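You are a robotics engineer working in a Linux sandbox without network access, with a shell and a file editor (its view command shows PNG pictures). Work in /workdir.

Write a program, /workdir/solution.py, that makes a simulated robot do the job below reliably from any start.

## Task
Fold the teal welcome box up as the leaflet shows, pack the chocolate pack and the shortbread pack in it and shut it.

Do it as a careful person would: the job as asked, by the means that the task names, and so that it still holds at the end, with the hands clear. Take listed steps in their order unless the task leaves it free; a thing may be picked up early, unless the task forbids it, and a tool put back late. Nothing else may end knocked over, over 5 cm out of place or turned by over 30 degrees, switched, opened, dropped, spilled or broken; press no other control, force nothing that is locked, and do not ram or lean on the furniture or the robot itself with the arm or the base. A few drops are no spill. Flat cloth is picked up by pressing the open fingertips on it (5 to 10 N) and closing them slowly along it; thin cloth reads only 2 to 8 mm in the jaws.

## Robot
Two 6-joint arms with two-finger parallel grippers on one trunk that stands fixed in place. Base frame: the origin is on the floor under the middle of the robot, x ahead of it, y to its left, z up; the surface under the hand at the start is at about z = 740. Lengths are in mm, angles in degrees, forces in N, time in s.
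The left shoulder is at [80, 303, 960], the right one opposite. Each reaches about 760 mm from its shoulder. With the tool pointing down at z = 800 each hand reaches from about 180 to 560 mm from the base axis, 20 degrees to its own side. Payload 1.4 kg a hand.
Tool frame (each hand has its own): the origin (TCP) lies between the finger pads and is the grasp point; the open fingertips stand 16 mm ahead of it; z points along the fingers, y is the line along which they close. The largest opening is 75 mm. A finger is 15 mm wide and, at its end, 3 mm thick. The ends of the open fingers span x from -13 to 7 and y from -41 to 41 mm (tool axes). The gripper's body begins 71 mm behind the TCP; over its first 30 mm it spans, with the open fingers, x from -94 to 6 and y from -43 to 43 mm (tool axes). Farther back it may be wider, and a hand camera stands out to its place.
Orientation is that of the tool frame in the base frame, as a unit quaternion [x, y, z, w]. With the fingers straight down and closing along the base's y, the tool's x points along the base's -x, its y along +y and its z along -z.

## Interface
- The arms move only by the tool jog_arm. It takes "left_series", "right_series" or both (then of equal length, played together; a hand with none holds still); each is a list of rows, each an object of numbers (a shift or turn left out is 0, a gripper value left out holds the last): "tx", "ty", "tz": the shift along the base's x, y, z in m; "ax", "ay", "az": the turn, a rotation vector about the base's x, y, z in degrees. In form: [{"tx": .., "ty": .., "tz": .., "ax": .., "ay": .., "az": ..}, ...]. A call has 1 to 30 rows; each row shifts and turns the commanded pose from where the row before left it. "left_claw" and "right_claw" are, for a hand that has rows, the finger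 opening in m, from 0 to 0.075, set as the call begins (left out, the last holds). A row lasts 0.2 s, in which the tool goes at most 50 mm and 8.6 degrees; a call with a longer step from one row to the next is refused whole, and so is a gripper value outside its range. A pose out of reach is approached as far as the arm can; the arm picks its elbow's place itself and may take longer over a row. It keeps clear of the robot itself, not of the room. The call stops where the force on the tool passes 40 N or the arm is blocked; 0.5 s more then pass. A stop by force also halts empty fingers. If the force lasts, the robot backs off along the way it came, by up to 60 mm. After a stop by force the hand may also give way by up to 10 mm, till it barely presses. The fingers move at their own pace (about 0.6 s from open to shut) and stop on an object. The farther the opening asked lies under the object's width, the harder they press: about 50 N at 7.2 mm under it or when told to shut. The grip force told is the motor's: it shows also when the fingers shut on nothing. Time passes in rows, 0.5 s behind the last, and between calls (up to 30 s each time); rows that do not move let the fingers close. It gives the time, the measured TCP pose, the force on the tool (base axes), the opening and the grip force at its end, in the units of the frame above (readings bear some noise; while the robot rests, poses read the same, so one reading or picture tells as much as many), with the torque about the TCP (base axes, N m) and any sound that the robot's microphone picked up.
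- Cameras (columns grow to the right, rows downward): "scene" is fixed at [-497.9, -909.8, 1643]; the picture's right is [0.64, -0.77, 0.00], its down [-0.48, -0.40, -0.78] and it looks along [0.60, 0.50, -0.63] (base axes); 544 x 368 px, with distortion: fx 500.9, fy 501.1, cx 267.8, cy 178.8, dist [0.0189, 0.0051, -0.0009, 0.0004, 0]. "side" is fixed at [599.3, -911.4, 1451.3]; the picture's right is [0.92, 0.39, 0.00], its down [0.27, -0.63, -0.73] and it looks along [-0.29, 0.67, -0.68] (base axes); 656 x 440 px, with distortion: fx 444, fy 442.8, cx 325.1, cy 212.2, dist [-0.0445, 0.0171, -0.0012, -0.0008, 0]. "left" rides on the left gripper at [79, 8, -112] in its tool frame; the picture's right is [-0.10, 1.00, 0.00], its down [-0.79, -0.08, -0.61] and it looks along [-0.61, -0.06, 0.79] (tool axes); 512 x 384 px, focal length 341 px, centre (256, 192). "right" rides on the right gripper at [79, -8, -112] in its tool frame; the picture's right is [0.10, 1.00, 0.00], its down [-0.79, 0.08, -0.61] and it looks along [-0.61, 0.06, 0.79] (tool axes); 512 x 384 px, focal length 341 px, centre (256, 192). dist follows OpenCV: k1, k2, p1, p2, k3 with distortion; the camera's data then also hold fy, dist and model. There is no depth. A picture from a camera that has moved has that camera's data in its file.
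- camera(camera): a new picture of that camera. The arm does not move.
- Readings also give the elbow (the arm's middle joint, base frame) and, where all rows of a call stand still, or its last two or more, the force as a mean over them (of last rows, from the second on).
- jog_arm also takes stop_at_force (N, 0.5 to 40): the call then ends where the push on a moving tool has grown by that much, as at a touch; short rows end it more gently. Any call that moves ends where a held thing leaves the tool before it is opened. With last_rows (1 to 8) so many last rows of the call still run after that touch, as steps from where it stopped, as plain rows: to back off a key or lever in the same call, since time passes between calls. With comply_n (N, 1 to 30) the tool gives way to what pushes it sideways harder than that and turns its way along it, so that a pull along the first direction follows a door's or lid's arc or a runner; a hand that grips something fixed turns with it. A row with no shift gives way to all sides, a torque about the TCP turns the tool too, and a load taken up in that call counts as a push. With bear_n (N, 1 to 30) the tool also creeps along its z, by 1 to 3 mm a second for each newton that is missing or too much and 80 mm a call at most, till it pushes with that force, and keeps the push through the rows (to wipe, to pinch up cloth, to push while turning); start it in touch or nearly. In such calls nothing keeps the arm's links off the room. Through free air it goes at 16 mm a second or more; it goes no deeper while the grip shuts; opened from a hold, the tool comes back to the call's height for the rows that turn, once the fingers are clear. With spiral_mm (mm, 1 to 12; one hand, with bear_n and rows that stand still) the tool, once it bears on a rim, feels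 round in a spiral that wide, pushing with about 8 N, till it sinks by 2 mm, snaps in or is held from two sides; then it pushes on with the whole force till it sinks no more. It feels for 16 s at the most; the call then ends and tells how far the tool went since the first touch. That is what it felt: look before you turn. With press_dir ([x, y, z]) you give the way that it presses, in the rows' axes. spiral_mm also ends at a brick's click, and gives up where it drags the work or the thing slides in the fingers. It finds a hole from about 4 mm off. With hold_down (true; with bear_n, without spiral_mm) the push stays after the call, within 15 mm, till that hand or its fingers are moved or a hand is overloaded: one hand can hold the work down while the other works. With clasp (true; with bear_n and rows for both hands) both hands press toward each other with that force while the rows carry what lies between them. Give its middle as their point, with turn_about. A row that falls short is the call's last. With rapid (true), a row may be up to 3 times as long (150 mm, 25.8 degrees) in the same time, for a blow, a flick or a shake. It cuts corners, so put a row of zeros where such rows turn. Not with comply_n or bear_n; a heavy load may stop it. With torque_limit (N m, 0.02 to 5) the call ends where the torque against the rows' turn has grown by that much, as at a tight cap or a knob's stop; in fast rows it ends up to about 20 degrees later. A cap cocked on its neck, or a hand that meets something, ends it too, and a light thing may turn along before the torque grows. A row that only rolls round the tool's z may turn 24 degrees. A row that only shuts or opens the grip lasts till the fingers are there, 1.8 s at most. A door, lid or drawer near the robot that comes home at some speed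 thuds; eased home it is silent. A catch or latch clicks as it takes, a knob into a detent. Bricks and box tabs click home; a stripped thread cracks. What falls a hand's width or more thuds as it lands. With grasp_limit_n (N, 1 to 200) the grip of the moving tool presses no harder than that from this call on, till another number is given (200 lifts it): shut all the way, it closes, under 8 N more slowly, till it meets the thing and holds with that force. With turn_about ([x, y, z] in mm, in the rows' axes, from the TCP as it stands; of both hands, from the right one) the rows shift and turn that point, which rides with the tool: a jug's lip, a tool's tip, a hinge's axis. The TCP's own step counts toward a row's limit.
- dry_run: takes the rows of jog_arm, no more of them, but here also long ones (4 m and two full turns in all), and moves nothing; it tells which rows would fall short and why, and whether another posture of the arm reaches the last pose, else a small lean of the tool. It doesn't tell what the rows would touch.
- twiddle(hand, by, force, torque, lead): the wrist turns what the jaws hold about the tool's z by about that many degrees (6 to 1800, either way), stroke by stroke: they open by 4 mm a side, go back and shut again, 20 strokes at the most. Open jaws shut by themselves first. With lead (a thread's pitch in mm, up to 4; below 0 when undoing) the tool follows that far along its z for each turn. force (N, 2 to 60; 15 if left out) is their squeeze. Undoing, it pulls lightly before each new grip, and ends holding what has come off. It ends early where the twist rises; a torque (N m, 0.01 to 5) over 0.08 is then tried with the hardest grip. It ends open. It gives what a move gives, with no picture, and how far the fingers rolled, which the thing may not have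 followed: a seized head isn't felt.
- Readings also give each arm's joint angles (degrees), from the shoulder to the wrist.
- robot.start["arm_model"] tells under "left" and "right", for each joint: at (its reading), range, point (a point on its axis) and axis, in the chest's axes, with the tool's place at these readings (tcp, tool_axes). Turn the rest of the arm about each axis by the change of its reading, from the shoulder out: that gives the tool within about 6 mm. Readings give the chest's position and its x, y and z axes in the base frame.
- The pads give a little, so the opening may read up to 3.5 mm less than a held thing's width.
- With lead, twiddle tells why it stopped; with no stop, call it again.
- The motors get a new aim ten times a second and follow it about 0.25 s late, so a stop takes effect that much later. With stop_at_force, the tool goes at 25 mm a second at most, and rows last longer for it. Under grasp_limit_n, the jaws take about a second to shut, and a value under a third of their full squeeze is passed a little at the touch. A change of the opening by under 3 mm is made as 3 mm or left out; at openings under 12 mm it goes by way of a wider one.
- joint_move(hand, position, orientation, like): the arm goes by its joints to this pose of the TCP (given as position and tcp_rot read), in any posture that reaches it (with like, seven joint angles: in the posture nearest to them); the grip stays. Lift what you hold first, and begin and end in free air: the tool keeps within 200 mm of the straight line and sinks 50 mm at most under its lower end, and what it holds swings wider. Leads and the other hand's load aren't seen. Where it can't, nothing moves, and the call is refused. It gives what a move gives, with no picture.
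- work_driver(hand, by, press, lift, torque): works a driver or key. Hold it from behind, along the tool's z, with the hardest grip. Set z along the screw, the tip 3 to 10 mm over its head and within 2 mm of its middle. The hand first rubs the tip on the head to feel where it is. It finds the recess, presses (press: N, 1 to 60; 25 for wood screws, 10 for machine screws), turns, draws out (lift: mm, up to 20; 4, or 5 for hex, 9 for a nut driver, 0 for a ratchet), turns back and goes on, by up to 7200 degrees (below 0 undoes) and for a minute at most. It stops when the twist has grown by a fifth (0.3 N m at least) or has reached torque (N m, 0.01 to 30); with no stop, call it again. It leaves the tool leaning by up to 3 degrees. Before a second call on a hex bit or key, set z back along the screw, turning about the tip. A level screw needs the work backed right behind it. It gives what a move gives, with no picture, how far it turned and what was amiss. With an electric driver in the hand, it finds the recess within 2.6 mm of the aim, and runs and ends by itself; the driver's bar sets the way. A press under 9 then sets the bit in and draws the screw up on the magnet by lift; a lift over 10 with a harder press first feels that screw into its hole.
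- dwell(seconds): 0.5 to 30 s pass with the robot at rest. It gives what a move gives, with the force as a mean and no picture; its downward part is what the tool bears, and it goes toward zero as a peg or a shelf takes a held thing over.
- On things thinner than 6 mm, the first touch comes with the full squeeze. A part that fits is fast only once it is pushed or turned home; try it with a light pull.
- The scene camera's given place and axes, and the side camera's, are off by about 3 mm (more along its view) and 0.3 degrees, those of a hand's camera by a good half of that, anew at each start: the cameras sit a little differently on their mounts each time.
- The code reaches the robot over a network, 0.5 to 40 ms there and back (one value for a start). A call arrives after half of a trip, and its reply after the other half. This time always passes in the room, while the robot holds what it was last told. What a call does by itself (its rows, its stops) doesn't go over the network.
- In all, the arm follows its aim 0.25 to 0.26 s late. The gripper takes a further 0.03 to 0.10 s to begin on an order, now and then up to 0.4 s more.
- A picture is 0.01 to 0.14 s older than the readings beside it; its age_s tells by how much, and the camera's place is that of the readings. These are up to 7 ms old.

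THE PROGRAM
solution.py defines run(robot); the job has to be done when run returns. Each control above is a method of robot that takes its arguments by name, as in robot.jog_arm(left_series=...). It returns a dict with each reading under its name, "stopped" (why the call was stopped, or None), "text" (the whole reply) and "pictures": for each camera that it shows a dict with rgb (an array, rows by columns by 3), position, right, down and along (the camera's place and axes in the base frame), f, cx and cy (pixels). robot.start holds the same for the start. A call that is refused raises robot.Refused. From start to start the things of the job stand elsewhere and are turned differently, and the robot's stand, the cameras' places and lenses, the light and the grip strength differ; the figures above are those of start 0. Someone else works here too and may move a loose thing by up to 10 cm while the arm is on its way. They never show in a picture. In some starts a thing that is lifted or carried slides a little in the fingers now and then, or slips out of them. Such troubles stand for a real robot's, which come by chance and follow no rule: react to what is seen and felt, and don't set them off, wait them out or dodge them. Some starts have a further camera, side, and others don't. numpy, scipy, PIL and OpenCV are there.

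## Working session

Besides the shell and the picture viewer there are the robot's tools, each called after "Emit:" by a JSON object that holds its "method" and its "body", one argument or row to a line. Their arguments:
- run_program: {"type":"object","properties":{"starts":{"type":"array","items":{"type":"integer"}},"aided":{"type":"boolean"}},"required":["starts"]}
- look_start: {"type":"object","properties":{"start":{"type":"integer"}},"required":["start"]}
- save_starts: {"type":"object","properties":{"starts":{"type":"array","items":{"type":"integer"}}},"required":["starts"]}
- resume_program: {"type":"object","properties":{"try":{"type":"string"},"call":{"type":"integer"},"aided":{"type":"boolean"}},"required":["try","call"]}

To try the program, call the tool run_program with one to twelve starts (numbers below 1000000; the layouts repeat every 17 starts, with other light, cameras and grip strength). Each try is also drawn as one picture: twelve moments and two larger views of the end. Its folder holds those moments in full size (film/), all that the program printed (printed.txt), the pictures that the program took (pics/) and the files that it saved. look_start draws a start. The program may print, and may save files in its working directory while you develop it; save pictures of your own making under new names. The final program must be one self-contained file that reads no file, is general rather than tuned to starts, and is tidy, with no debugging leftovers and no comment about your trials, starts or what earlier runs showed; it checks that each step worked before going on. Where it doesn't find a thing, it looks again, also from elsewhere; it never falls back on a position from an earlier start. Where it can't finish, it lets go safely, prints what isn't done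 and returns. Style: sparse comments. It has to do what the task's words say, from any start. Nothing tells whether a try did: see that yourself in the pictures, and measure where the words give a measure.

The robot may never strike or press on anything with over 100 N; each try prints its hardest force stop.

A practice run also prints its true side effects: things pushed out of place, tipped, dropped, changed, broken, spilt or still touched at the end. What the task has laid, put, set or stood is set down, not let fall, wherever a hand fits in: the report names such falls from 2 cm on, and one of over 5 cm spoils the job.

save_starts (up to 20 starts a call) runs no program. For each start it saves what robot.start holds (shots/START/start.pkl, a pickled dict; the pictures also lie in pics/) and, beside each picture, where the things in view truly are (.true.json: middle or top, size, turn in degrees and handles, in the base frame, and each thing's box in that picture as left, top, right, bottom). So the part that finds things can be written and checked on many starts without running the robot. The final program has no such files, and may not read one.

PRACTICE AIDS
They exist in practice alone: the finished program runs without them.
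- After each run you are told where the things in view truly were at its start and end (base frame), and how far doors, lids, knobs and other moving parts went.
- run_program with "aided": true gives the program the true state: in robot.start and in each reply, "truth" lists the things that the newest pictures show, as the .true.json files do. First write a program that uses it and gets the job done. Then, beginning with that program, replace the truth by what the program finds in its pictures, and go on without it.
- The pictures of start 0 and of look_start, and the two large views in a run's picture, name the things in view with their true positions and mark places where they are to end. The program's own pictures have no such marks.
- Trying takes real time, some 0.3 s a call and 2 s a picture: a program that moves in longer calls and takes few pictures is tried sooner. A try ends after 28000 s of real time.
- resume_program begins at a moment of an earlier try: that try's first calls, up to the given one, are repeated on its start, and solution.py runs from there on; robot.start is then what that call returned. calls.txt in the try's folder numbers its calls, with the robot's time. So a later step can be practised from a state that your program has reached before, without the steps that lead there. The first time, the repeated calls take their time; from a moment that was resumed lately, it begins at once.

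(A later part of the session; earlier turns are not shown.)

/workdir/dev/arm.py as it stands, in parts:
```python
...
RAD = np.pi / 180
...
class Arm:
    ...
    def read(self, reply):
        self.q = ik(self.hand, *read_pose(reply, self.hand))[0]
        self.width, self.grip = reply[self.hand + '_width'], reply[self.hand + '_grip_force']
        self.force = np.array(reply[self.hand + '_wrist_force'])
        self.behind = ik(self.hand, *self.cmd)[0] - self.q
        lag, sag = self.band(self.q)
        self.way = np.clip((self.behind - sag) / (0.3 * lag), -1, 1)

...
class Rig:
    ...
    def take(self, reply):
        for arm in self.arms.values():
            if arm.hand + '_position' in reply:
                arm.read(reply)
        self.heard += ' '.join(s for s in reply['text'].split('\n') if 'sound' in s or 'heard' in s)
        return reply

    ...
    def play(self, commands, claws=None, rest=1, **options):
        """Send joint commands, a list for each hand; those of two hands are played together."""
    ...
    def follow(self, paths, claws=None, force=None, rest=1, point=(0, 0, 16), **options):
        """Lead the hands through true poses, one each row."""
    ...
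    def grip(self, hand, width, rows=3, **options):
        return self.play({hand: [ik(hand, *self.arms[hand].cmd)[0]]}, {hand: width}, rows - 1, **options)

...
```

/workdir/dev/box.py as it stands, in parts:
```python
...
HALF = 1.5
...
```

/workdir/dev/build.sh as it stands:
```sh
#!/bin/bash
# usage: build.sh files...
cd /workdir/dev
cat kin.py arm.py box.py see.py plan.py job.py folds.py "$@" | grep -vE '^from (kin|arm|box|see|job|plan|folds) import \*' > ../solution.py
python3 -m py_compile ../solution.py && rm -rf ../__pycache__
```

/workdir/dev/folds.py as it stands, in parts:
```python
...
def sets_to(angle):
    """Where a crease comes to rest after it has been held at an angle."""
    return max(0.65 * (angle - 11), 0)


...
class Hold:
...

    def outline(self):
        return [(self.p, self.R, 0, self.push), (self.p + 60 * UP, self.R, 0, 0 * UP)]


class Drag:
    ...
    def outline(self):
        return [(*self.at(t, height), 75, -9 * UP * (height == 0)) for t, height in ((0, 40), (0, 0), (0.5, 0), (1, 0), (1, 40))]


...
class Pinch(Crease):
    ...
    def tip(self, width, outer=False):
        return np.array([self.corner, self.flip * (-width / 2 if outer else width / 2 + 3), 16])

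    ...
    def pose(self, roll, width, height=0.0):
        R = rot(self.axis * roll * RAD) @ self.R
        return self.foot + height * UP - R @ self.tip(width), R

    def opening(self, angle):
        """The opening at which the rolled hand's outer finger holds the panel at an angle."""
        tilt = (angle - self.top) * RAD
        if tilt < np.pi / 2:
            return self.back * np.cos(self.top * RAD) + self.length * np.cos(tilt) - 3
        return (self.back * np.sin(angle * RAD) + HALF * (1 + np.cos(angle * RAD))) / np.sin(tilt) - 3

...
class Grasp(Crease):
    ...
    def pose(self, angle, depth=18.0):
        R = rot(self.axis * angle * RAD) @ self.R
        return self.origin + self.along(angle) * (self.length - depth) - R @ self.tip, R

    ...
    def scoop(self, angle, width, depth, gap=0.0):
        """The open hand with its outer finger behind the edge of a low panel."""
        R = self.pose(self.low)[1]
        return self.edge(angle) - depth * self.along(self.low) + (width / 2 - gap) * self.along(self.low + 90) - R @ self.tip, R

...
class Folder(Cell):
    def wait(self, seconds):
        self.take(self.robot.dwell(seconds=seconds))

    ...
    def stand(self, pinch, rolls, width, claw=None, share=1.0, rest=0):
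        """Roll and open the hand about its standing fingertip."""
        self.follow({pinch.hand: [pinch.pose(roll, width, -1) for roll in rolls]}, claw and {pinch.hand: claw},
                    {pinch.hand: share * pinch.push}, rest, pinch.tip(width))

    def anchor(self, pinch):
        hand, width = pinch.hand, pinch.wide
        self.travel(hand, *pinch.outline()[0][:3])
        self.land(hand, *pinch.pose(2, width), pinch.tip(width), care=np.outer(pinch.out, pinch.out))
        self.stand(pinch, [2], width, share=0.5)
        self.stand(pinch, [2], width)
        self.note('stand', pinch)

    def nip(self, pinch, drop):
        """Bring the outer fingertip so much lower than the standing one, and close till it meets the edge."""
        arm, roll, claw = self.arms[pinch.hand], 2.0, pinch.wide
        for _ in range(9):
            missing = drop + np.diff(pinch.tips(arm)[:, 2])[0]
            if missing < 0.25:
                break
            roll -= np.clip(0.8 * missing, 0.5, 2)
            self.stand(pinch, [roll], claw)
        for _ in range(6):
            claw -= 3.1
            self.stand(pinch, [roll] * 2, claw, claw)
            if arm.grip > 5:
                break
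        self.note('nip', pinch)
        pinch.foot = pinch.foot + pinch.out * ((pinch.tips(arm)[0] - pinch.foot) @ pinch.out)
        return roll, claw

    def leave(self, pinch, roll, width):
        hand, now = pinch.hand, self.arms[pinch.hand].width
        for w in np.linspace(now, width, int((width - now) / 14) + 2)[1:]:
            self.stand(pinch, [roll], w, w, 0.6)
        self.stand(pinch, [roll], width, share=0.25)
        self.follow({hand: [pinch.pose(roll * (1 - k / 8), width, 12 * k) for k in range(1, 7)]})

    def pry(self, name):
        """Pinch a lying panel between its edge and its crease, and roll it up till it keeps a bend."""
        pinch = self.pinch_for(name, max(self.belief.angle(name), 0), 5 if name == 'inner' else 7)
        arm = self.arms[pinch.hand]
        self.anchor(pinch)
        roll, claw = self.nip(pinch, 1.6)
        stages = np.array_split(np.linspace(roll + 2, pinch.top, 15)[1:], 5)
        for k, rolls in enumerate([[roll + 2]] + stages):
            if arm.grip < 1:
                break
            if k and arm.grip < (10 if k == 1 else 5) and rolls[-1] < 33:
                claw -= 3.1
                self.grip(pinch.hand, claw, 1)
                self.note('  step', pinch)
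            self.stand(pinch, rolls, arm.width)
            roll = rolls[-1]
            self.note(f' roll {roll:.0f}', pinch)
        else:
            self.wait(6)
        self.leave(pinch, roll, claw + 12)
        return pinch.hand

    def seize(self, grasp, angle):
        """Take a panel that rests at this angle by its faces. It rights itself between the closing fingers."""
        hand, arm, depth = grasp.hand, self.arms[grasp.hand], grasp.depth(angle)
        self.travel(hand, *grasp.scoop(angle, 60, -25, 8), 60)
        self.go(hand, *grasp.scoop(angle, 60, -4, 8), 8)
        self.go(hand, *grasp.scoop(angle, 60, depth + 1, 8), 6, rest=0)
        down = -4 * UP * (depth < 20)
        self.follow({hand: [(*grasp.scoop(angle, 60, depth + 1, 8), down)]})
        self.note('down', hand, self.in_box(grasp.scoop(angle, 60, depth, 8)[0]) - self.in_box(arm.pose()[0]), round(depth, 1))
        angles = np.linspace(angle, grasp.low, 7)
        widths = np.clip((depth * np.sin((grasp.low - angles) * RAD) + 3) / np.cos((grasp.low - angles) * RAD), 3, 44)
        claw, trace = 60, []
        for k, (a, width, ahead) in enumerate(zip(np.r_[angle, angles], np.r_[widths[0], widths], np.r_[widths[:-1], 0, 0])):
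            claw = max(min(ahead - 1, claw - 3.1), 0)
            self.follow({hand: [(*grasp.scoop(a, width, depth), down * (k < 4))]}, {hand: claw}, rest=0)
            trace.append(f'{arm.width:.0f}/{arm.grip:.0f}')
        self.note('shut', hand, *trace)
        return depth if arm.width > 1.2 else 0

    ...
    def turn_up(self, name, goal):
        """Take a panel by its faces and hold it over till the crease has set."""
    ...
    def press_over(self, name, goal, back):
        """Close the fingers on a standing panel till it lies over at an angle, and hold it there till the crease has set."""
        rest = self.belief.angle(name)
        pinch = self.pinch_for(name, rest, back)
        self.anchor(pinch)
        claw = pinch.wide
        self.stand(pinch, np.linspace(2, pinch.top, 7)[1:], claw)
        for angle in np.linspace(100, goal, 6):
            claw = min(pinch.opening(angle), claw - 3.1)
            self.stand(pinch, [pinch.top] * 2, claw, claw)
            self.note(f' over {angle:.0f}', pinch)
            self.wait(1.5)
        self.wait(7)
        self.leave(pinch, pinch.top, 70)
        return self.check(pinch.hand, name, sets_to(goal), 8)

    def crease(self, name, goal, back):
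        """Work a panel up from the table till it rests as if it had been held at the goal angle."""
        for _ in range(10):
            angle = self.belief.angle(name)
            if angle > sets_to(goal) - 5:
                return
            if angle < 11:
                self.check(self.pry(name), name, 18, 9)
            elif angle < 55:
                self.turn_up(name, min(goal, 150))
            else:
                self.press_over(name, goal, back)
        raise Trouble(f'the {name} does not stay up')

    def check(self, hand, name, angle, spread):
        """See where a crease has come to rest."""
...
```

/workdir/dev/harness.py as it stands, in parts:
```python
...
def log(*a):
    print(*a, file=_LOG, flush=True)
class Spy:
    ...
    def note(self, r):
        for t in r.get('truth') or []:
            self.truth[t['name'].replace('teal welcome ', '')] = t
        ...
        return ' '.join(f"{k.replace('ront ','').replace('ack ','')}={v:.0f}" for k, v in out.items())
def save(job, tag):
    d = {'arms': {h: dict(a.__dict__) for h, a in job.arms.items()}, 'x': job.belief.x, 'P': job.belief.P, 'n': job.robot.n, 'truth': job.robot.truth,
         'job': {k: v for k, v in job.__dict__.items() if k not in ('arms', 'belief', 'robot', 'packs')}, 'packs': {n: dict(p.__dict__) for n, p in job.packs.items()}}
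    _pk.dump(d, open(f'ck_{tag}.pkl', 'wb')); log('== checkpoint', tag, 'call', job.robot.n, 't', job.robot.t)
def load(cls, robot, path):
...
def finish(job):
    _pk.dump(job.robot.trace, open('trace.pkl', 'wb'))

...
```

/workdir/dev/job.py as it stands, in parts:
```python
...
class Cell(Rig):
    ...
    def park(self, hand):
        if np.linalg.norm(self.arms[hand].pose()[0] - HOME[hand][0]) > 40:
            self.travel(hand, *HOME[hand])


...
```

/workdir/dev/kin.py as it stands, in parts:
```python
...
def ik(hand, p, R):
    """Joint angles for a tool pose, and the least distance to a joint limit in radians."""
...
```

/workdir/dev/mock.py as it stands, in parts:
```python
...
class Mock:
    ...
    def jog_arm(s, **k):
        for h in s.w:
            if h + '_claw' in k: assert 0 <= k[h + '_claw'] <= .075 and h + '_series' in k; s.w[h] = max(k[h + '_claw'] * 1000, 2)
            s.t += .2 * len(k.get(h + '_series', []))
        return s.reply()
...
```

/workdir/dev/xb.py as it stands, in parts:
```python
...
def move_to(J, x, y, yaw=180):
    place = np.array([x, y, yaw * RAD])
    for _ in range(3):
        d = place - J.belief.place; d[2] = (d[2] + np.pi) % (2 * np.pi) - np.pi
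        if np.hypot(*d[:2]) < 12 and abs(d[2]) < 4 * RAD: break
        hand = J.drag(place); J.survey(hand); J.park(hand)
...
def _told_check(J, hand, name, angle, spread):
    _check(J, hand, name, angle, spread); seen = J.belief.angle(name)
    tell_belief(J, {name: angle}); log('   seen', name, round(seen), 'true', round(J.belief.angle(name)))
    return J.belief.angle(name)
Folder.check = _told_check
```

Emit:
{"method": "resume_program", "body": {
  "try": "035_start10",
  "call": 132,
  "aided": true
}}

```text
start 10: the program ran to its end; ended at 1036 s after 500 calls; force stops 0; side effects: none; picture: runs/037_start10/film.png
truly, at the start (base frame, mm): teal welcome box middle [354.0, -43.0, 741.0], turned 177.0 degrees; chocolate pack middle [479.0, 314.0, 749.0], turned 81.0 degrees; teal welcome box inside top [354.0, -45.0, 743.0], turned 177.0 degrees; shortbread pack middle [265.0, 203.0, 750.0], turned 0.0 degrees; teal welcome box right side middle [238.0, -37.0, 741.0], turned to 0.0 degrees (shut 90.0, open 0.0); teal welcome box inner wall middle [363.0, 118.0, 741.0], turned to 0.0 degrees (shut 90.0, open 0.0); teal welcome box right front ear middle [244.0, 70.0, 741.0], turned to -0.0 degrees (shut 90.0, open 0.0); teal welcome box wall top middle [362.0, 91.0, 741.0], turned to -0.0 degrees (shut 90.0, open 0.0); teal welcome box right back ear middle [232.0, -142.0, 741.0], turned to 0.0 degrees (shut 90.0, open 0.0); teal welcome box front wall middle [360.0, 63.0, 741.0], turned to -0.0 degrees (shut 90.0, open 0.0); teal welcome box back wall middle [348.0, -150.0, 741.0], turned to -0.0 degrees (shut 90.0, open 0.0); teal welcome box left side middle [470.0, -50.0, 741.0], turned to 0.0 degrees (shut 90.0, open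 0.0); teal welcome box right lid wing middle [237.0, -248.0, 741.0], turned to 0.0 degrees (shut 90.0, open 0.0); teal welcome box left front ear middle [476.0, 57.0, 741.0], turned to -0.0 degrees (shut 90.0, open 0.0); teal welcome box left back ear middle [464.0, -155.0, 741.0], turned to 0.0 degrees (shut 90.0, open 0.0); teal welcome box lid middle [342.0, -250.0, 741.0], turned to 0.0 degrees (shut 90.0, open 0.0)
truly, at the end (base frame, mm): teal welcome box middle [343.0, -46.0, 741.0], turned 179.0 degrees; chocolate pack middle [479.0, 314.0, 749.0], turned 81.0 degrees; teal welcome box inside top [343.0, -48.0, 743.0], turned 179.0 degrees; shortbread pack middle [264.0, 213.0, 750.0], turned 8.0 degrees; teal welcome box lid flap middle [336.0, -331.0, 762.0], turned to 86.0 degrees (shut 90.0, open 0.0); teal welcome box lid middle [338.0, -253.0, 741.0], turned to -0.0 degrees (shut 90.0, open 0.0); teal welcome box left lid wing middle [425.0, -259.0, 760.0], turned to 90.7 degrees (shut 90.0, open 0.0); teal welcome box right lid wing middle [232.0, -254.0, 742.0], turned to 0.6 degrees (shut 90.0, open 0.0); teal welcome box back wall middle [341.0, -152.0, 741.0], turned to 0.0 degrees (shut 90.0, open 0.0); teal welcome box left back ear middle [437.0, -154.0, 765.0], turned to -1.0 degrees (shut 90.0, open 0.0); teal welcome box right back ear middle [225.0, -149.0, 742.0], turned to 0.5 degrees (shut 90.0, open 0.0); teal welcome box left side middle [439.0, -49.0, 766.0], turned to 79.3 degrees (shut 90.0, open 0.0); teal welcome box right side middle [227.0, -43.0, 742.0], turned to 0.6 degrees (shut 90.0, open 0.0); teal welcome box inner wall middle [347.0, 115.0, 746.0], turned to 11.6 degrees (shut 90.0, open 0.0); leaflet middle [665.0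, -184.0, 873.0], turned -92.0 degrees; teal welcome box wall top middle [347.0, 88.0, 742.0], turned to 0.1 degrees (shut 90.0, open 0.0)
truly, parts that move: teal welcome box right side turns from 90 (shut) to 0 (open) degrees: 0 at the start, 0 to 1.1 on the way, 0.6 at the end; teal welcome box inner wall turns from 90 (shut) to 0 (open) degrees: 0 at the start, 0 to 11.6 on the way, 11.6 at the end; teal welcome box right front ear turns from 90 (shut) to 0 (open) degrees: -0 at the start, -0 to 0.6 on the way, 0.3 at the end; teal welcome box wall top turns from 90 (shut) to 0 (open) degrees: -0 at the start, -0 to 0.2 on the way, 0.1 at the end; teal welcome box right back ear turns from 90 (shut) to 0 (open) degrees: 0 at the start, 0 to 0.9 on the way, 0.5 at the end; teal welcome box front wall turns from 90 (shut) to 0 (open) degrees: -0 at the start, -0.1 to 0.3 on the way, -0 at the end; teal welcome box back wall turns from 90 (shut) to 0 (open) degrees: -0 at the start, -1.1 to 0.3 on the way, 0 at the end; teal welcome box left side turns from 90 (shut) to 0 (open) degrees: 0 at the start, 0 to 135.4 on the way, 79.3 at the end
```

```bash
cd /workdir; dev/L 130 170 's/ T \([0-9]*,-*[0-9]*\) y/ \1 y/; s/ tip \[[^]]*\]//' | grep -vE '^look|^[0-9]+  roll|^[0-9]+   step'
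```

```text
037_start10
166  over 100 in -35.6 -3.7 out 0.8 22.8 w 42.0 g 0.1 F 17 363,-27 y180 wing-=93
168  over 112 in -34.7 -3.9 out -4.6 18.0 w 34.3 g 0.1 F 16 363,-27 y180 wing-=104
170  over 123 in -33.8 -3.9 out -10.4 13.2 w 26.0 g 0.0 F 16 363,-27 y180 wing-=115
172  over 135 in -33.5 -3.8 out -14.5 10.0 w 20.5 g 0.1 F 15 363,-27 y180 wing-=122
174  over 146 in -33.2 -3.9 out -17.5 7.6 w 16.5 g 0.1 F 15 363,-27 y180 wing-=129
176  over 158 in -32.5 -3.8 out -20.9 4.6 w 11.4 g 0.5 F 14 363,-26 y180 wing-=144
   seen wing- 87 true 86
189 bend the wing-  ('right', 1, 12, 222, 36, 34) 1 361,-26 y179 
198 stand in -36.6 -2.6 out 41.2 0.3 w 74.8 g 0.1 F 21 361,-26 y179 
200  over 100 in -38.8 -3.8 out -2.6 21.4 w 41.1 g 0.2 F 17 362,-26 y179 wing-=103
202  over 112 in -37.6 -3.9 out -7.8 17.0 w 33.4 g 0.0 F 17 362,-26 y179 wing-=112
204  over 123 in -36.5 -3.8 out -13.0 12.7 w 25.7 g 0.1 F 16 362,-26 y179 wing-=121
206  over 135 in -36.1 -3.9 out -16.2 10.1 w 21.3 g 0.1 F 15 362,-26 y179 wing-=128
208  over 146 in -35.3 -4.1 out -18.9 7.7 w 17.2 g 0.1 F 15 362,-26 y179 wing-=138
210  over 158 in -34.6 -4.1 out -22.3 4.7 w 12.1 g 0.0 F 14 362,-25 y179 wing-=150
   seen wing- 94 true 90
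223 bend the wing-  ('right', 1, 12, 222, 36, 34) 1 360,-24 y179 
230 stand in -36.0 -2.2 out 41.8 0.2 w 74.8 g 0.0 F 20 360,-24 y179 
232  over 100 in -38.7 -3.9 out -2.8 21.7 w 41.1 g 0.1 F 16 360,-24 y179 wing-=99
234  over 112 in -37.8 -4.1 out -8.1 17.0 w 33.4 g 0.2 F 17 360,-24 y179 wing-=109
236  over 123 in -36.8 -4.2 out -13.4 12.4 w 25.7 g 0.0 F 17 360,-24 y179 wing-=119
238  over 135 in -36.3 -4.1 out -16.8 9.7 w 20.9 g 0.1 F 17 360,-24 y179 wing-=126
240  over 146 in -35.6 -4.4 out -19.6 7.1 w 16.7 g 0.1 F 16 360,-24 y179 wing-=136
242  over 158 in -34.4 -4.1 out -23.0 4.1 w 11.0 g 1.7 F 16 360,-24 y179 wing-=150
   seen wing- 93 true 90
255 bend the wing-  ('right', 1, 12, 222, 36, 34) 1 359,-23 y178 
264 stand in -34.0 -2.1 out 43.6 0.6 w 74.6 g 0.1 F 21 359,-23 y178 
266  over 100 in -38.4 -4.2 out -1.7 21.5 w 41.8 g 0.0 F 18 359,-23 y178 wing-=101
268  over 112 in -37.2 -4.1 out -7.0 17.4 w 34.1 g 0.0 F 17 359,-23 y178 wing-=112
270  over 123 in -36.3 -4.2 out -13.3 12.2 w 25.3 g 0.1 F 17 359,-23 y178 wing-=123
272  over 135 in -36.0 -4.0 out -16.6 9.9 w 20.9 g 0.0 F 16 359,-23 y178 wing-=131
274  over 146 in -35.4 -3.9 out -19.4 7.6 w 16.7 g 0.0 F 15 359,-23 y178 wing-=141
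276  over 158 in -34.9 -4.2 out -23.4 4.1 w 11.2 g 3.6 F 14 358,-23 y178 wing-=152
   seen wing- 92 true 91
289 bend the side-  ('right', 1, -12, 35, 36, 7) 1 356,-21 y178 
298 stand in -9.4 -3.9 out 51.5 -2.1 w 57.9 g 0.1 F 23 357,-21 y178 
304 nip in -10.3 -3.9 out 44.0 -5.7 w 51.3 g 13.0 F 22 357,-21 y178 
   seen side- 12 true 12
317 take hold of the side-  ('right', 1, -30, 0, 80, 138) 1 351,-21 y178 
321 down w 59.8 [-4.6 -0.4 -0.7] 9.8 351,-21 y178 
329 shut w 1.8 32/0 22/12 15/15 12/21 8/19 6/21 2/58 2/58 347,-20 y177 z743 t1 side-=77
330 bend 138 w 1.8 345,-19 y178 side-=135
332 bend 87 w 1.8 351,-16 y178 z743 t1 side-=86
   seen side- 91 true 80
336 take hold of the flap  ('right', 1, 0, 40, 65, 130) 0.97 350,-17 y178 
340 down w 59.6 [ 0.  -3.5 -1.4] 14.5 350,-17 y178 
348 shut w 4.4 18/0 15/8 13/16 10/21 4/8 4/7 4/7 4/7 355,-8 y177 lid=2 flap=50
349 bend 130 w 4.4 351,-13 y179 lid=0 flap=119
351 bend 81 w 2.0 356,-22 y178 flap=81
   seen flap 100 true 70
357 bend the flap  ('right', 1, -12, 0, 36, 34) 1 356,-21 y178 
362 stand in -32.2 -2.0 out 45.3 0.9 w 74.6 g 0.0 F 20 356,-21 y178 
364  over 100 in -27.3 -2.4 out 8.7 24.1 w 41.8 g 0.1 F 14 356,-9 y177 flap=66
366  over 112 in -25.1 -2.0 out 5.5 21.1 w 35.4 g 5.0 F 16 355,-3 y177 flap=60
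368  over 123 in -22.9 4.2 out 1.4 22.9 w 27.7 g 12.8 F 19 354,-3 y178 flap=66
370  over 135 in -23.0 7.4 out -1.8 24.2 w 24.0 g 12.0 F 21 354,-3 y178 flap=70
372  over 146 in -23.4 10.8 out -5.9 24.9 w 19.4 g 14.6 F 25 354,-3 y178 flap=77
   ! 374 jog_arm stopped in row 2 (right hand): the held thing left the tool; the commanded pose is now the measured one
374  over 158 in -27.3 3.1 out -17.5 10.8 w 9.5 g 3.8 F 3 346,-24 y180 flap=149
   seen flap 81 true 82
388 bend the flap  ('right', 1, -12, 0, 36, 34) 1 346,-23 y180 
393 stand in -32.1 -1.7 out 45.4 1.5 w 74.6 g 0.1 F 18 346,-23 y180 
395  over 100 in -28.5 -2.4 out 7.0 24.8 w 41.8 g 0.0 F 18 346,-26 y180 flap=92
397  over 112 in -26.6 -2.0 out 2.1 20.1 w 33.2 g 0.0 F 16 346,-26 y180 flap=103
399  over 123 in -25.8 -2.3 out -2.9 15.4 w 26.0 g 0.0 F 18 346,-26 y180 flap=113
401  over 135 in -25.6 -2.5 out -7.2 11.6 w 20.2 g 0.0 F 17 346,-26 y180 flap=121
403  over 146 in -25.4 -2.2 out -10.8 8.9 w 15.4 g 0.1 F 16 346,-26 y180 flap=128
405  over 158 in -24.3 -2.1 out -13.6 6.2 w 10.6 g 0.0 F 16 346,-26 y180 flap=142
   seen flap 80 true 82
418 bend the flap  ('right', 1, -12, 0, 36, 34) 1 346,-25 y179 
425 stand in -32.0 -2.0 out 45.8 1.5 w 74.8 g 0.1 F 23 346,-25 y179 
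427  over 100 in -29.7 -2.2 out 5.7 24.5 w 41.4 g 0.0 F 18 346,-27 y179 flap=94
429  over 112 in -28.1 -2.5 out 0.7 19.8 w 33.4 g 0.0 F 18 345,-27 y179 flap=104
431  over 123 in -27.5 -2.7 out -4.5 15.0 w 26.0 g 0.0 F 19 345,-27 y179 flap=114
433  over 135 in -27.1 -2.8 out -8.7 11.3 w 20.2 g 0.0 F 18 345,-27 y179 flap=122
435  over 146 in -27.2 -2.7 out -11.7 9.2 w 16.5 g 0.0 F 19 345,-27 y179 flap=128
437  over 158 in -26.0 -2.5 out -14.8 6.2 w 11.2 g 0.2 F 18 345,-27 y179 flap=143
   seen flap 96 true 82
450 bend the flap  ('right', 1, -12, 0, 36, 34) 1 345,-27 y179 
455 stand in -32.1 -1.9 out 45.4 1.5 w 74.6 g 0.1 F 20 345,-27 y179 
457  over 100 in -29.3 -2.3 out 6.5 24.7 w 41.8 g 0.0 F 19 345,-29 y179 flap=92
459  over 112 in -26.8 -2.3 out 2.0 19.9 w 33.4 g 0.0 F 18 345,-29 y179 flap=102
461  over 123 in -25.8 -2.3 out -2.8 15.4 w 26.0 g 0.1 F 17 345,-29 y179 flap=112
463  over 135 in -25.5 -2.4 out -7.1 11.8 w 20.2 g 0.0 F 17 345,-29 y179 flap=120
465  over 146 in -25.2 -2.5 out -9.0 10.2 w 17.6 g 0.0 F 17 345,-29 y179 flap=123
467  over 158 in -24.6 -2.7 out -13.9 5.6 w 10.6 g 0.1 F 17 345,-29 y179 flap=140
   seen flap 96 true 82
480 bend the flap  ('right', 1, -12, 0, 36, 34) 1 345,-28 y179 
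485 stand in -32.5 -1.4 out 45.2 2.1 w 74.8 g 0.1 F 21 345,-28 y179 
487  over 100 in -28.0 -2.0 out 7.1 24.6 w 41.1 g 0.0 F 17 345,-31 y179 flap=93
489  over 112 in -26.7 -2.3 out 2.3 20.2 w 33.7 g 0.0 F 18 345,-30 y179 flap=102
491  over 123 in -25.9 -2.3 out -3.3 15.1 w 25.5 g 0.1 F 17 345,-35 y179 flap=118
493  over 135 in -25.7 -2.5 out -5.9 12.9 w 22.0 g 0.0 F 17 345,-35 y179 flap=123
495  over 146 in -25.1 -2.4 out -10.3 8.9 w 15.6 g 0.2 F 18 345,-35 y179 flap=135
497  over 158 in -24.1 -2.5 out -12.7 6.3 w 11.4 g 0.1 F 16 345,-35 y179 flap=147
   seen flap 86 true 85
510 bend the flap  ('right', 1, -12, 0, 36, 34) 1 345,-34 y179 
515 stand in -32.6 -1.5 out 45.1 1.9 w 74.8 g 0.1 F 20 345,-34 y179 
517  over 100 in -31.6 -1.7 out 4.1 24.7 w 41.4 g 0.0 F 17 345,-36 y179 flap=96
519  over 112 in -29.6 -2.1 out 0.3 20.2 w 34.3 g 0.0 F 18 345,-36 y179 flap=105
521  over 123 in -28.5 -2.0 out -5.4 15.5 w 26.0 g 0.1 F 16 345,-38 y179 flap=117
523  over 135 in -28.2 -2.0 out -9.4 12.2 w 20.5 g 0.1 F 16 345,-38 y179 flap=124
525  over 146 in -27.5 -2.1 out -12.3 9.4 w 16.1 g 0.1 F 16 345,-38 y179 flap=133
527  over 158 in -26.4 -2.2 out -15.2 6.3 w 11.0 g 0.2 F 16 345,-38 y179 flap=148
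   seen flap 100 true 86
540 bend the flap  ('right', 1, -12, 0, 36, 34) 1 344,-38 y179 
545 stand in -32.5 -1.1 out 45.3 1.9 w 74.8 g 0.3 F 18 344,-38 y179 
547  over 100 in -30.2 -1.8 out 5.2 24.5 w 41.1 g 0.2 F 17 344,-40 y179 flap=95
549  over 112 in -29.0 -2.0 out 0.9 20.7 w 34.5 g 0.1 F 17 344,-40 y179 flap=104
551  over 123 in -28.1 -1.8 out -4.8 15.8 w 26.2 g 0.0 F 18 344,-41 y179 flap=115
553  over 135 in -25.8 -1.8 out -6.6 13.1 w 21.3 g 0.1 F 17 344,-41 y179 flap=120
555  over 146 in -25.5 -2.2 out -10.7 9.1 w 15.6 g 0.0 F 17 344,-41 y179 flap=127
557  over 158 in -24.7 -2.1 out -13.3 6.8 w 11.4 g 0.0 F 15 344,-41 y179 flap=139
   seen flap 85 true 86
570 bend the flap  ('right', 1, 12, 40, 36, 34) 1 344,-40 y178 
577 stand in -34.2 -1.3 out 43.8 1.4 w 75.0 g 0.0 F 22 344,-40 y178 
579  over 100 in -30.4 -2.7 out 5.5 23.5 w 41.4 g 0.1 F 18 344,-44 y179 flap=97
581  over 112 in -29.2 -2.6 out 0.2 18.9 w 33.4 g 0.0 F 18 344,-44 y179 flap=108
583  over 123 in -28.4 -2.8 out -5.3 14.2 w 25.7 g 0.2 F 19 344,-44 y179 flap=118
585  over 135 in -27.8 -3.1 out -9.4 10.6 w 20.0 g 0.0 F 19 344,-44 y179 flap=126
587  over 146 in -27.2 -2.8 out -11.5 8.8 w 16.5 g 0.0 F 18 344,-44 y179 flap=134
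589  over 158 in -26.6 -2.9 out -14.5 6.1 w 12.1 g 0.0 F 19 344,-44 y179 flap=146
   seen flap 86 true 86
602 bend the flap  ('right', 1, -12, 0, 36, 34) 1 344,-44 y179 
607 stand in -31.9 -1.1 out 45.9 1.9 w 74.8 g 0.0 F 19 344,-44 y179 
609  over 100 in -31.6 -1.7 out 4.4 24.3 w 41.4 g 0.1 F 18 344,-46 y179 flap=97
611  over 112 in -30.1 -1.8 out -0.5 20.0 w 33.7 g 0.2 F 16 344,-46 y179 flap=107
613  over 123 in -29.2 -1.8 out -5.9 15.5 w 26.0 g 0.1 F 16 344,-47 y179 flap=117
615  over 135 in -28.8 -1.8 out -10.1 12.0 w 20.2 g 0.2 F 17 344,-47 y179 flap=124
617  over 146 in -28.0 -1.9 out -12.1 10.0 w 16.9 g 0.1 F 18 344,-47 y179 flap=130
619  over 158 in -26.7 -1.9 out -15.5 6.5 w 11.0 g 0.1 F 17 344,-47 y179 flap=147
   seen flap 85 true 86
the flap does not stay up
```

```bash
cd /workdir/dev; python3 - <<'E'
s=open('folds.py').read()
a=s.index("    def opening(self, angle):"); b=s.index("    def outline(self):\n        rise")
s=s[:a]+'''    def holding(self, angle):
        """The roll and the opening at which the outer finger holds the panel at an angle."""
        roll = np.clip(angle - 80, 0, self.top)
        tilt = (angle - roll) * RAD
        if tilt < np.pi / 2:
            return roll, self.back * np.cos(roll * RAD) + self.length * np.cos(tilt) - 3
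        return roll, (self.back * np.sin(angle * RAD) + HALF * (1 + np.cos(angle * RAD))) / np.sin(tilt) - 3

'''+s[b:]
a=s.index("        claw = pinch.wide\n        self.stand(pinch, np.linspace(2"); b=s.index("    def crease(")
s=s[:a]+'''        arm, claw = self.arms[pinch.hand], pinch.wide
        for angle in np.r_[rest, np.linspace(90, goal + 14, 8)]:
            roll, width = pinch.holding(angle)
            claw = min(width, claw - 3.1)
            self.stand(pinch, [roll] * 2, claw, claw)
            if angle > goal:
                self.note(f' over {angle:.0f}', pinch)
            if angle > goal and arm.grip > 3:
                break
        self.wait(10)
        self.leave(pinch, roll, 70)
        return self.check(pinch.hand, name, sets_to(goal), 8)

'''+s[b:]
s=s.replace('''    def crease(self, name, goal, back):
        """Work a panel up from the table till it rests as if it had been held at the goal angle."""
        for _ in range(10):
            angle = self.belief.angle(name)
            if angle > sets_to(goal) - 5:''','''    def crease(self, name, enough, goal, back):
        """Work a panel up from the table and over toward the goal angle, till it rests high enough."""
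        for _ in range(7):
            angle = self.belief.angle(name)
            if angle > enough:''').replace("self.turn_up(name, min(goal, 150))","self.turn_up(name, goal)")
s=s.replace("            self.note(f' roll {roll:.0f}', pinch)\n","").replace("                self.note('  step', pinch)\n","").replace("        self.note('stand', pinch)\n","")
open('folds.py','w').write(s)
s=open('xb.py').read()
s=s.replace("round(J.belief.angle(name)))\n","round(J.belief.angle(name)), J.robot.n); save(J, J.robot.n, False)\n")
open('xb.py','w').write(s)
s=open('harness.py').read()
s=s.replace("def save(job, tag):","def save(job, tag, say=True):").replace("; log('== checkpoint', tag, 'call', job.robot.n, 't', job.robot.t)","\n    if say: log('== checkpoint', tag, 'call', job.robot.n, 't', job.robot.t)")
open('harness.py','w').write(s)
E
cat > x11.py <<'E'
def run(robot):
    J = load(Folder, robot, '/workdir/runs/035_start10/ck_all.pkl'); robot = J.robot
    try:
        J.crease('wing-', 87, 150, 34); J.crease('side-', 76, 140, 24); J.crease('flap', 65, 140, 34)
        move_to(J, 410, -25)
        J.crease('side+', 76, 140, 24); J.crease('wing+', 87, 150, 34)
        J.park('left'); J.park('right'); save(J, 'all')
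    except Trouble as e: log(e)
    finally: finish(J)
E
./build.sh harness.py xb.py x11.py && python3 mock.py
```

```text
mock calls 203 sim 258 real 45
```

Emit:
{"method": "resume_program", "body": {
  "try": "035_start10",
  "call": 132,
  "aided": true
}}

```text
start 10: the program ran to its end; ended at 646 s after 270 calls; force stops 0; side effects: none; picture: runs/038_start10/film.png
truly, at the start (base frame, mm): teal welcome box middle [354.0, -43.0, 741.0], turned 177.0 degrees; chocolate pack middle [479.0, 314.0, 749.0], turned 81.0 degrees; teal welcome box inside top [354.0, -45.0, 743.0], turned 177.0 degrees; shortbread pack middle [265.0, 203.0, 750.0], turned 0.0 degrees; teal welcome box right side middle [238.0, -37.0, 741.0], turned to 0.0 degrees (shut 90.0, open 0.0); teal welcome box inner wall middle [363.0, 118.0, 741.0], turned to 0.0 degrees (shut 90.0, open 0.0); teal welcome box right front ear middle [244.0, 70.0, 741.0], turned to -0.0 degrees (shut 90.0, open 0.0); teal welcome box wall top middle [362.0, 91.0, 741.0], turned to -0.0 degrees (shut 90.0, open 0.0); teal welcome box right back ear middle [232.0, -142.0, 741.0], turned to 0.0 degrees (shut 90.0, open 0.0); teal welcome box front wall middle [360.0, 63.0, 741.0], turned to -0.0 degrees (shut 90.0, open 0.0); teal welcome box back wall middle [348.0, -150.0, 741.0], turned to -0.0 degrees (shut 90.0, open 0.0); teal welcome box left side middle [470.0, -50.0, 741.0], turned to 0.0 degrees (shut 90.0, open 0.0); teal welcome box right lid wing middle [237.0, -248.0, 741.0], turned to 0.0 degrees (shut 90.0, open 0.0); teal welcome box left front ear middle [476.0, 57.0, 741.0], turned to -0.0 degrees (shut 90.0, open 0.0); teal welcome box left back ear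 middle [464.0, -155.0, 741.0], turned to 0.0 degrees (shut 90.0, open 0.0); teal welcome box lid middle [342.0, -250.0, 741.0], turned to 0.0 degrees (shut 90.0, open 0.0)
truly, at the end (base frame, mm): teal welcome box middle [361.0, -20.0, 741.0], turned 175.0 degrees; chocolate pack middle [479.0, 314.0, 749.0], turned 81.0 degrees; teal welcome box inside top [361.0, -22.0, 743.0], turned 175.0 degrees; shortbread pack middle [265.0, 203.0, 750.0], turned 0.0 degrees; teal welcome box left lid wing middle [431.0, -237.0, 760.0], turned to 89.0 degrees (shut 90.0, open 0.0); teal welcome box left back ear middle [450.0, -133.0, 765.0], turned to -0.4 degrees (shut 90.0, open 0.0); teal welcome box lid middle [344.0, -227.0, 742.0], turned to -0.1 degrees (shut 90.0, open 0.0); leaflet middle [665.0, -184.0, 873.0], turned -92.0 degrees; teal welcome box back wall middle [353.0, -126.0, 742.0], turned to 0.1 degrees (shut 90.0, open 0.0); teal welcome box left side middle [459.0, -28.0, 765.0], turned to 75.4 degrees (shut 90.0, open 0.0); teal welcome box lid flap middle [336.0, -321.0, 749.0], turned to 20.6 degrees (shut 90.0, open 0.0); teal welcome box right lid wing middle [239.0, -221.0, 742.0], turned to 0.8 degrees (shut 90.0, open 0.0); teal welcome box right back ear middle [237.0, -116.0, 742.0], turned to 0.3 degrees (shut 90.0, open 0.0); teal welcome box left front ear middle [468.0, 79.0, 765.0], turned to -0.4 degrees (shut 90.0, open 0.0); teal welcome box right side middle [246.0, -10.0, 742.0], turned to 0.9 degrees (shut 90.0, open 0.0); teal welcome box front wall middle [370.0, 86.0, 742.0], turned to 0.3 degrees (shut 90.0, open 0.0)
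truly, parts that move: teal welcome box right side turns from 90 (shut) to 0 (open) degrees: 0 at the start, 0 to 1.3 on the way, 0.9 at the end; teal welcome box inner wall turns from 90 (shut) to 0 (open) degrees: 0 at the start, 0 to 11.5 on the way, 11.5 at the end; teal welcome box right front ear turns from 90 (shut) to 0 (open) degrees: -0 at the start, -0 to 0.8 on the way, 0.5 at the end; teal welcome box wall top turns from 90 (shut) to 0 (open) degrees: -0 at the start, -0 to 0.2 on the way, 0.1 at the end; teal welcome box right back ear turns from 90 (shut) to 0 (open) degrees: 0 at the start, 0 to 0.4 on the way, 0.3 at the end; teal welcome box front wall turns from 90 (shut) to 0 (open) degrees: -0 at the start, -0.1 to 1 on the way, 0.3 at the end; teal welcome box back wall turns from 90 (shut) to 0 (open) degrees: -0 at the start, -1.2 to 0.2 on the way, 0.1 at the end; teal welcome box left side turns from 90 (shut) to 0 (open) degrees: 0 at the start, 0 to 129.9 on the way, 75.4 at the end
```

```bash
cd /workdir; dev/L 120 70 's/ T \([0-9]*,-*[0-9]*\) y/ \1 y/; s/ tip \[[^]]*\]//' | grep -vE '^look|^[0-9]+ (down|nip)'
```

```text
038_start10
   seen wing- 27 true 23 150
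150 take hold of the wing-  ('right', 1, 0, 222, 80, 130) 1 347,-25 y176 
   ! 157 jog_arm stopped in row 1 (right hand): the held thing left the tool; the commanded pose is now the measured one
   ! 161 jog_arm stopped in row 1 (right hand): the held thing left the tool; the commanded pose is now the measured one
164 shut w 5.5 30/3 22/8 15/5 12/8 8/8 5/6 5/6 6/7 340,-27 y175 wing-=67
165 bend 130 w 5.7 341,-29 y177 wing-=117
167 bend 81 w 2.0 357,-26 y176 z743 t1 wing-=83
   seen wing- 70 true 70 173
173 bend the wing-  ('right', 1, 12, 222, 36, 34) 1 356,-26 y176 
186  over 153 in -36.4 -2.8 out -22.4 7.1 w 14.1 g 0.0 F 17 357,-27 y176 wing-=148
   ! 187 jog_arm stopped in row 2 (right hand): the held thing left the tool; the commanded pose is now the measured one
187  over 164 in -24.8 5.8 out -16.1 12.8 w 8.1 g 1.1 F 3 357,-26 y176 wing-=143
   ! 189 joint_move stopped (right hand): the held thing left the tool; the commanded pose is now the measured one
   seen wing- 86 true 83 200
200 bend the wing-  ('right', 1, 12, 222, 36, 34) 1 356,-26 y175 
213  over 153 in -35.8 -2.4 out -22.3 7.2 w 13.6 g 0.0 F 18 357,-26 y175 wing-=150
214  over 164 in -33.7 -0.9 out -23.4 6.6 w 9.7 g 20.1 F 18 357,-26 y175 
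   seen wing- 93 true 89 226
226 bend the side-  ('right', 1, -12, 0, 36, 7) 0.98 357,-26 y175 
   seen side- 24 true 24 249
249 take hold of the side-  ('right', 1, -30, 0, 80, 140) 1 357,-26 y175 
   ! 256 jog_arm stopped in row 1 (right hand): the held thing left the tool; the commanded pose is now the measured one
   ! 260 jog_arm stopped in row 1 (right hand): the held thing left the tool; the commanded pose is now the measured one
263 shut w 6.2 34/0 25/6 17/14 15/17 10/13 6/7 6/8 6/7 352,-23 y175 side-=65
264 bend 140 w 6.2 358,-16 y175 side-=126
266 bend 88 w 2.0 369,-17 y174 z743 t1 side-=90
   seen side- 107 true 75 272
272 bend the side-  ('right', 1, -12, 35, 36, 24) 1 365,-18 y175 
285  over 145 in -21.3 -1.6 out -10.9 6.2 w 10.1 g 2.8 F 14 366,-19 y175 side-=129
   ! 286 jog_arm stopped in row 2 (right hand): the held thing left the tool; the commanded pose is now the measured one
286  over 154 in -14.0 4.3 out -5.7 11.0 w 7.7 g 1.0 F 1 365,-19 y175 side-=125
   seen side- 75 true 75 299
299 bend the side-  ('right', 1, -12, 35, 36, 24) 1 363,-18 y175 
312  over 145 in -19.8 -1.8 out -9.5 6.0 w 9.9 g 0.1 F 14 364,-19 y175 side-=127
313  over 154 in -18.0 -1.7 out -9.5 4.8 w 7.7 g 0.1 F 13 364,-19 y175 
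   seen side- 75 true 75 325
325 bend the side-  ('right', 1, -12, 35, 36, 24) 1 363,-19 y175 
338  over 145 in -21.7 -1.4 out -10.7 6.9 w 10.8 g 4.0 F 14 365,-19 y175 side-=130
   seen side- 77 true 75 350
350 bend the side-  ('right', 1, -12, 35, 36, 24) 1 365,-19 y175 
363  over 145 in -21.7 -1.8 out -11.0 6.2 w 10.3 g 3.6 F 15 366,-20 y175 side-=129
   seen side- 76 true 75 375
375 bend the side-  ('right', 1, -12, 35, 36, 24) 1 366,-20 y175 
   ! 387 jog_arm stopped in row 2 (right hand): the held thing left the tool; the commanded pose is now the measured one
389  over 145 in -24.2 -1.9 out -13.4 5.8 w 10.3 g 0.0 F 17 361,-20 y175 side-=124
390  over 154 in -22.9 -2.1 out -13.7 4.6 w 8.4 g 2.5 F 18 361,-20 y175 side-=127
   seen side- 93 true 75 402
the side- does not stay up
```

```bash
cd /workdir/dev; python3 - <<'E'
s=open('folds.py').read()
s=s.replace('''        self.follow({pinch.hand: [pinch.pose(roll, width, -1) for roll in rolls]}, claw and {pinch.hand: claw},
                    {pinch.hand: share * pinch.push}, rest, pinch.tip(width))
''','''        self.follow({pinch.hand: [pinch.pose(roll, width, -1) for roll in rolls]}, claw and {pinch.hand: claw},
                    {pinch.hand: share * pinch.push}, rest, pinch.tip(width))
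''')
s=s.replace('''            self.stand(pinch, [roll] * 2, claw, claw)
            if angle > goal:
                self.note(f' over {angle:.0f}', pinch)
            if angle > goal and arm.grip > 3:
                break''','''            self.stand(pinch, [roll], claw)
            self.grip(pinch.hand, claw, 1)
            if angle > goal - 5:
                self.note(f' over {angle:.0f}', pinch)
            if angle > goal - 15 and arm.grip > 3:
                break''').replace("np.linspace(90, goal + 14, 8)]","np.linspace(90, goal + 8, 7)]")
s=s.replace('''            claw = max(min(ahead - 1, claw - 3.1), 0)
            self.follow({hand: [(*grasp.scoop(a, width, depth), down * (k < 4))]}, {hand: claw}, rest=0)
''','''            claw = min(ahead - 1, claw - 3.1)
            self.follow({hand: [(*grasp.scoop(a, width, depth), down * (k < 4))]}, rest=0)
            self.grip(hand, claw * (claw > 3.2), 1)
''')
open('folds.py','w').write(s)
s=open('arm.py').read()
s=s.replace('''        return self.play({hand: [ik(hand, *self.arms[hand].cmd)[0]]}, {hand: width}, rows - 1, **options)''','''        return self.take(self.robot.jog_arm(**{hand + '_series': [{'tx': 0.0}] * rows, hand + '_claw': abs(width) / 1000}, **options))''')
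open('arm.py','w').write(s)
E
grep -n "def jog_arm" -A12 mock.py | head -30
cat > x11.py <<'E'
def run(robot):
    J = load(Folder, robot, '/workdir/runs/038_start10/ck_249.pkl'); robot = J.robot
    try:
        J.crease('side-', 78, 140, 32); J.crease('flap', 65, 140, 34)
        move_to(J, 410, -25)
        J.crease('side+', 78, 140, 32); J.crease('wing+', 87, 150, 34)
        J.park('left'); J.park('right'); save(J, 'all')
    except Trouble as e: log(e)
    finally: finish(J)
E
./build.sh harness.py xb.py x11.py && python3 mock.py
```

```text
15:    def jog_arm(s, **k):
16-        for h in s.w:
17-            if h + '_claw' in k: assert 0 <= k[h + '_claw'] <= .075 and h + '_series' in k; s.w[h] = max(k[h + '_claw'] * 1000, 2)
18-            s.t += .2 * len(k.get(h + '_series', []))
19-        return s.reply()
20-    def joint_move(s, **k): return s.reply()
21-    def dwell(s, seconds): s.t += seconds; return s.reply()
22-m = Mock(); t = time.time()
23-try: G['run'](m)
24-finally: print('mock calls', m.n, 'sim', round(m.t), 'real', round(time.time() - t))
mock calls 206 sim 222 real 37
```

Emit:
{"method": "resume_program", "body": {
  "try": "038_start10",
  "call": 249,
  "aided": true
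}}

```text
start 10: the program ran to its end; ended at 856 s after 330 calls; force stops 1, the hardest at 40 N; side effects: none; picture: runs/039_start10/film.png
truly, at the start (base frame, mm): teal welcome box middle [354.0, -43.0, 741.0], turned 177.0 degrees; chocolate pack middle [479.0, 314.0, 749.0], turned 81.0 degrees; teal welcome box inside top [354.0, -45.0, 743.0], turned 177.0 degrees; shortbread pack middle [265.0, 203.0, 750.0], turned 0.0 degrees; teal welcome box right side middle [238.0, -37.0, 741.0], turned to 0.0 degrees (shut 90.0, open 0.0); teal welcome box inner wall middle [363.0, 118.0, 741.0], turned to 0.0 degrees (shut 90.0, open 0.0); teal welcome box right front ear middle [244.0, 70.0, 741.0], turned to -0.0 degrees (shut 90.0, open 0.0); teal welcome box wall top middle [362.0, 91.0, 741.0], turned to -0.0 degrees (shut 90.0, open 0.0); teal welcome box right back ear middle [232.0, -142.0, 741.0], turned to 0.0 degrees (shut 90.0, open 0.0); teal welcome box front wall middle [360.0, 63.0, 741.0], turned to -0.0 degrees (shut 90.0, open 0.0); teal welcome box back wall middle [348.0, -150.0, 741.0], turned to -0.0 degrees (shut 90.0, open 0.0); teal welcome box left side middle [470.0, -50.0, 741.0], turned to 0.0 degrees (shut 90.0, open 0.0); teal welcome box right lid wing middle [237.0, -248.0, 741.0], turned to 0.0 degrees (shut 90.0, open 0.0); teal welcome box left front ear middle [476.0, 57.0, 741.0], turned to -0.0 degrees (shut 90.0, open 0.0); teal welcome box left back ear middle [464.0, -155.0, 741.0], turned to 0.0 degrees (shut 90.0, open 0.0); teal welcome box lid middle [342.0, -250.0, 741.0], turned to 0.0 degrees (shut 90.0, open 0.0)
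truly, at the end (base frame, mm): teal welcome box middle [388.0, -20.0, 742.0], turned 168.0 degrees; chocolate pack middle [479.0, 314.0, 749.0], turned 81.0 degrees; teal welcome box inside top [387.0, -22.0, 743.0], turned 168.0 degrees; shortbread pack middle [265.0, 207.0, 750.0], turned 4.0 degrees; teal welcome box lid flap middle [328.0, -300.0, 761.0], turned to 81.4 degrees (shut 90.0, open 0.0); teal welcome box right lid wing middle [241.0, -204.0, 746.0], turned to 14.2 degrees (shut 90.0, open 0.0); teal welcome box lid middle [344.0, -223.0, 741.0], turned to 0.0 degrees (shut 90.0, open 0.0); teal welcome box left lid wing middle [429.0, -244.0, 760.0], turned to 88.9 degrees (shut 90.0, open 0.0); teal welcome box right back ear middle [272.0, -103.0, 766.0], turned to -0.9 degrees (shut 90.0, open 0.0); teal welcome box back wall middle [365.0, -124.0, 742.0], turned to -0.0 degrees (shut 90.0, open 0.0); teal welcome box left back ear middle [460.0, -144.0, 766.0], turned to -0.9 degrees (shut 90.0, open 0.0); teal welcome box right side middle [295.0, 0.0, 766.0], turned to 81.3 degrees (shut 90.0, open 0.0); teal welcome box left side middle [481.0, -40.0, 766.0], turned to 79.9 degrees (shut 90.0, open 0.0); teal welcome box right front ear middle [317.0, 105.0, 766.0], turned to -1.0 degrees (shut 90.0, open 0.0); teal welcome box inner wall middle [422.0, 137.0, 747.0], turned to 11.5 degrees (shut 90.0, open 0.0); teal welcome box wall top middle [416.0, 111.0, 742.0], turned to 0.0 degrees (shut 90.0, open 0.0)
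truly, parts that move: teal welcome box right side turns from 90 (shut) to 0 (open) degrees: 0 at the start, -0.1 to 137.5 on the way, 81.3 at the end; teal welcome box inner wall turns from 90 (shut) to 0 (open) degrees: 0 at the start, 0 to 11.5 on the way, 11.5 at the end; teal welcome box right front ear turns from 90 (shut) to 0 (open) degrees: -0 at the start, -4.2 to 0.8 on the way, -1 at the end; teal welcome box wall top turns from 90 (shut) to 0 (open) degrees: -0 at the start, -0 to 0.2 on the way, 0 at the end; teal welcome box right back ear turns from 90 (shut) to 0 (open) degrees: 0 at the start, -4.3 to 1.3 on the way, -0.9 at the end; teal welcome box front wall turns from 90 (shut) to 0 (open) degrees: -0 at the start, -0.1 to 0.9 on the way, 0.6 at the end; teal welcome box back wall turns from 90 (shut) to 0 (open) degrees: -0 at the start, -0.6 to 1.8 on the way, -0 at the end; teal welcome box left side turns from 90 (shut) to 0 (open) degrees: 0 at the start, 0 to 137 on the way, 79.9 at the end
```

```bash
cd /workdir; dev/L 120 70 's/ T \([0-9]*,-*[0-9]*\) y/ \1 y/; s/ tip \[[^]]*\]//; s/; the commanded.*//' | grep -vE '^look|^[0-9]+ (down|nip)'
```

```text
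039_start10
   seen side- 115 true 81 278
278 take hold of the flap  ('right', 1, -15, 0, 65, 140) 0.93 361,-22 y174 
   ! 284 jog_arm stopped in row 1 (right hand): the force on the tool passed its limit at 40 N (the readings are from af
   ! 291 jog_arm stopped in row 1 (right hand): the held thing left the tool
299 shut w 0.0 36/0 14/0 10/14 8/8 4/1 0/44 0/45 0/44 378,-9 y172 flap=24
   seen flap 26 true 24 303
303 take hold of the flap  ('right', 1, 0, 40, 65, 140) 1 378,-9 y172 
   ! 311 jog_arm stopped in row 1 (right hand): the held thing left the tool
   ! 317 jog_arm stopped in row 1 (right hand): the held thing left the tool
323 shut w 2.0 18/2 14/1 12/13 10/13 6/4 2/58 2/58 2/58 388,-1 y171 flap=61
324 bend 140 w 2.0 382,-14 y172 flap=138
326 bend 88 w 2.0 386,-12 y171 flap=87
   seen flap 84 true 82 332
332 move the box  ('left', -106, 0, 10) 1 385,-11 y171 
341 bend the side+  ('right', -1, 25, 0, 36, 7) 1 393,-18 y169 
   seen side+ 0 true 0 369
369 bend the side+  ('right', -1, 12, 0, 36, 7) 1 391,-18 y169 
   seen side+ 4 true 3 395
395 bend the side+  ('right', -1, 12, 0, 36, 7) 1 392,-20 y169 
   seen side+ 5 true 4 417
417 bend the side+  ('right', -1, 12, 0, 36, 7) 1 394,-20 y169 
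   seen side+ 5 true 5 448
448 bend the side+  ('right', -1, 12, 0, 36, 7) 1 394,-22 y169 
   seen side+ 15 true 15 477
477 take hold of the side+  ('right', -1, 30, -35, 80, 140) 1 394,-23 y169 
497 shut w 1.8 34/6 23/12 18/22 13/18 9/12 6/18 2/58 2/58 400,-19 y169 z744 t2 side+=78
498 bend 140 w 1.8 402,-19 y170 z743 t1 side+=137 fear+=-2 bear+=-2
500 bend 88 w 1.8 395,-17 y169 side+=89
   seen side+ 81 true 82 506
506 bend the wing+  ('right', -1, -12, 222, 36, 7) 0.53 396,-17 y169 
   ! 526 jog_arm right hand short: row 11 (row 11: the arm would meet the robot's body; short by 3.0 mm and 2.0 degrees)
   seen wing+ 2 true 1 528
528 bend the wing+  ('right', -1, -12, 222, 36, 7) 0.53 395,-18 y169 
   seen wing+ 5 true 4 552
552 bend the wing+  ('right', -1, -12, 222, 36, 7) 0.45 394,-18 y168 
   seen wing+ 14 true 14 579
no hand can take hold of the wing+
```

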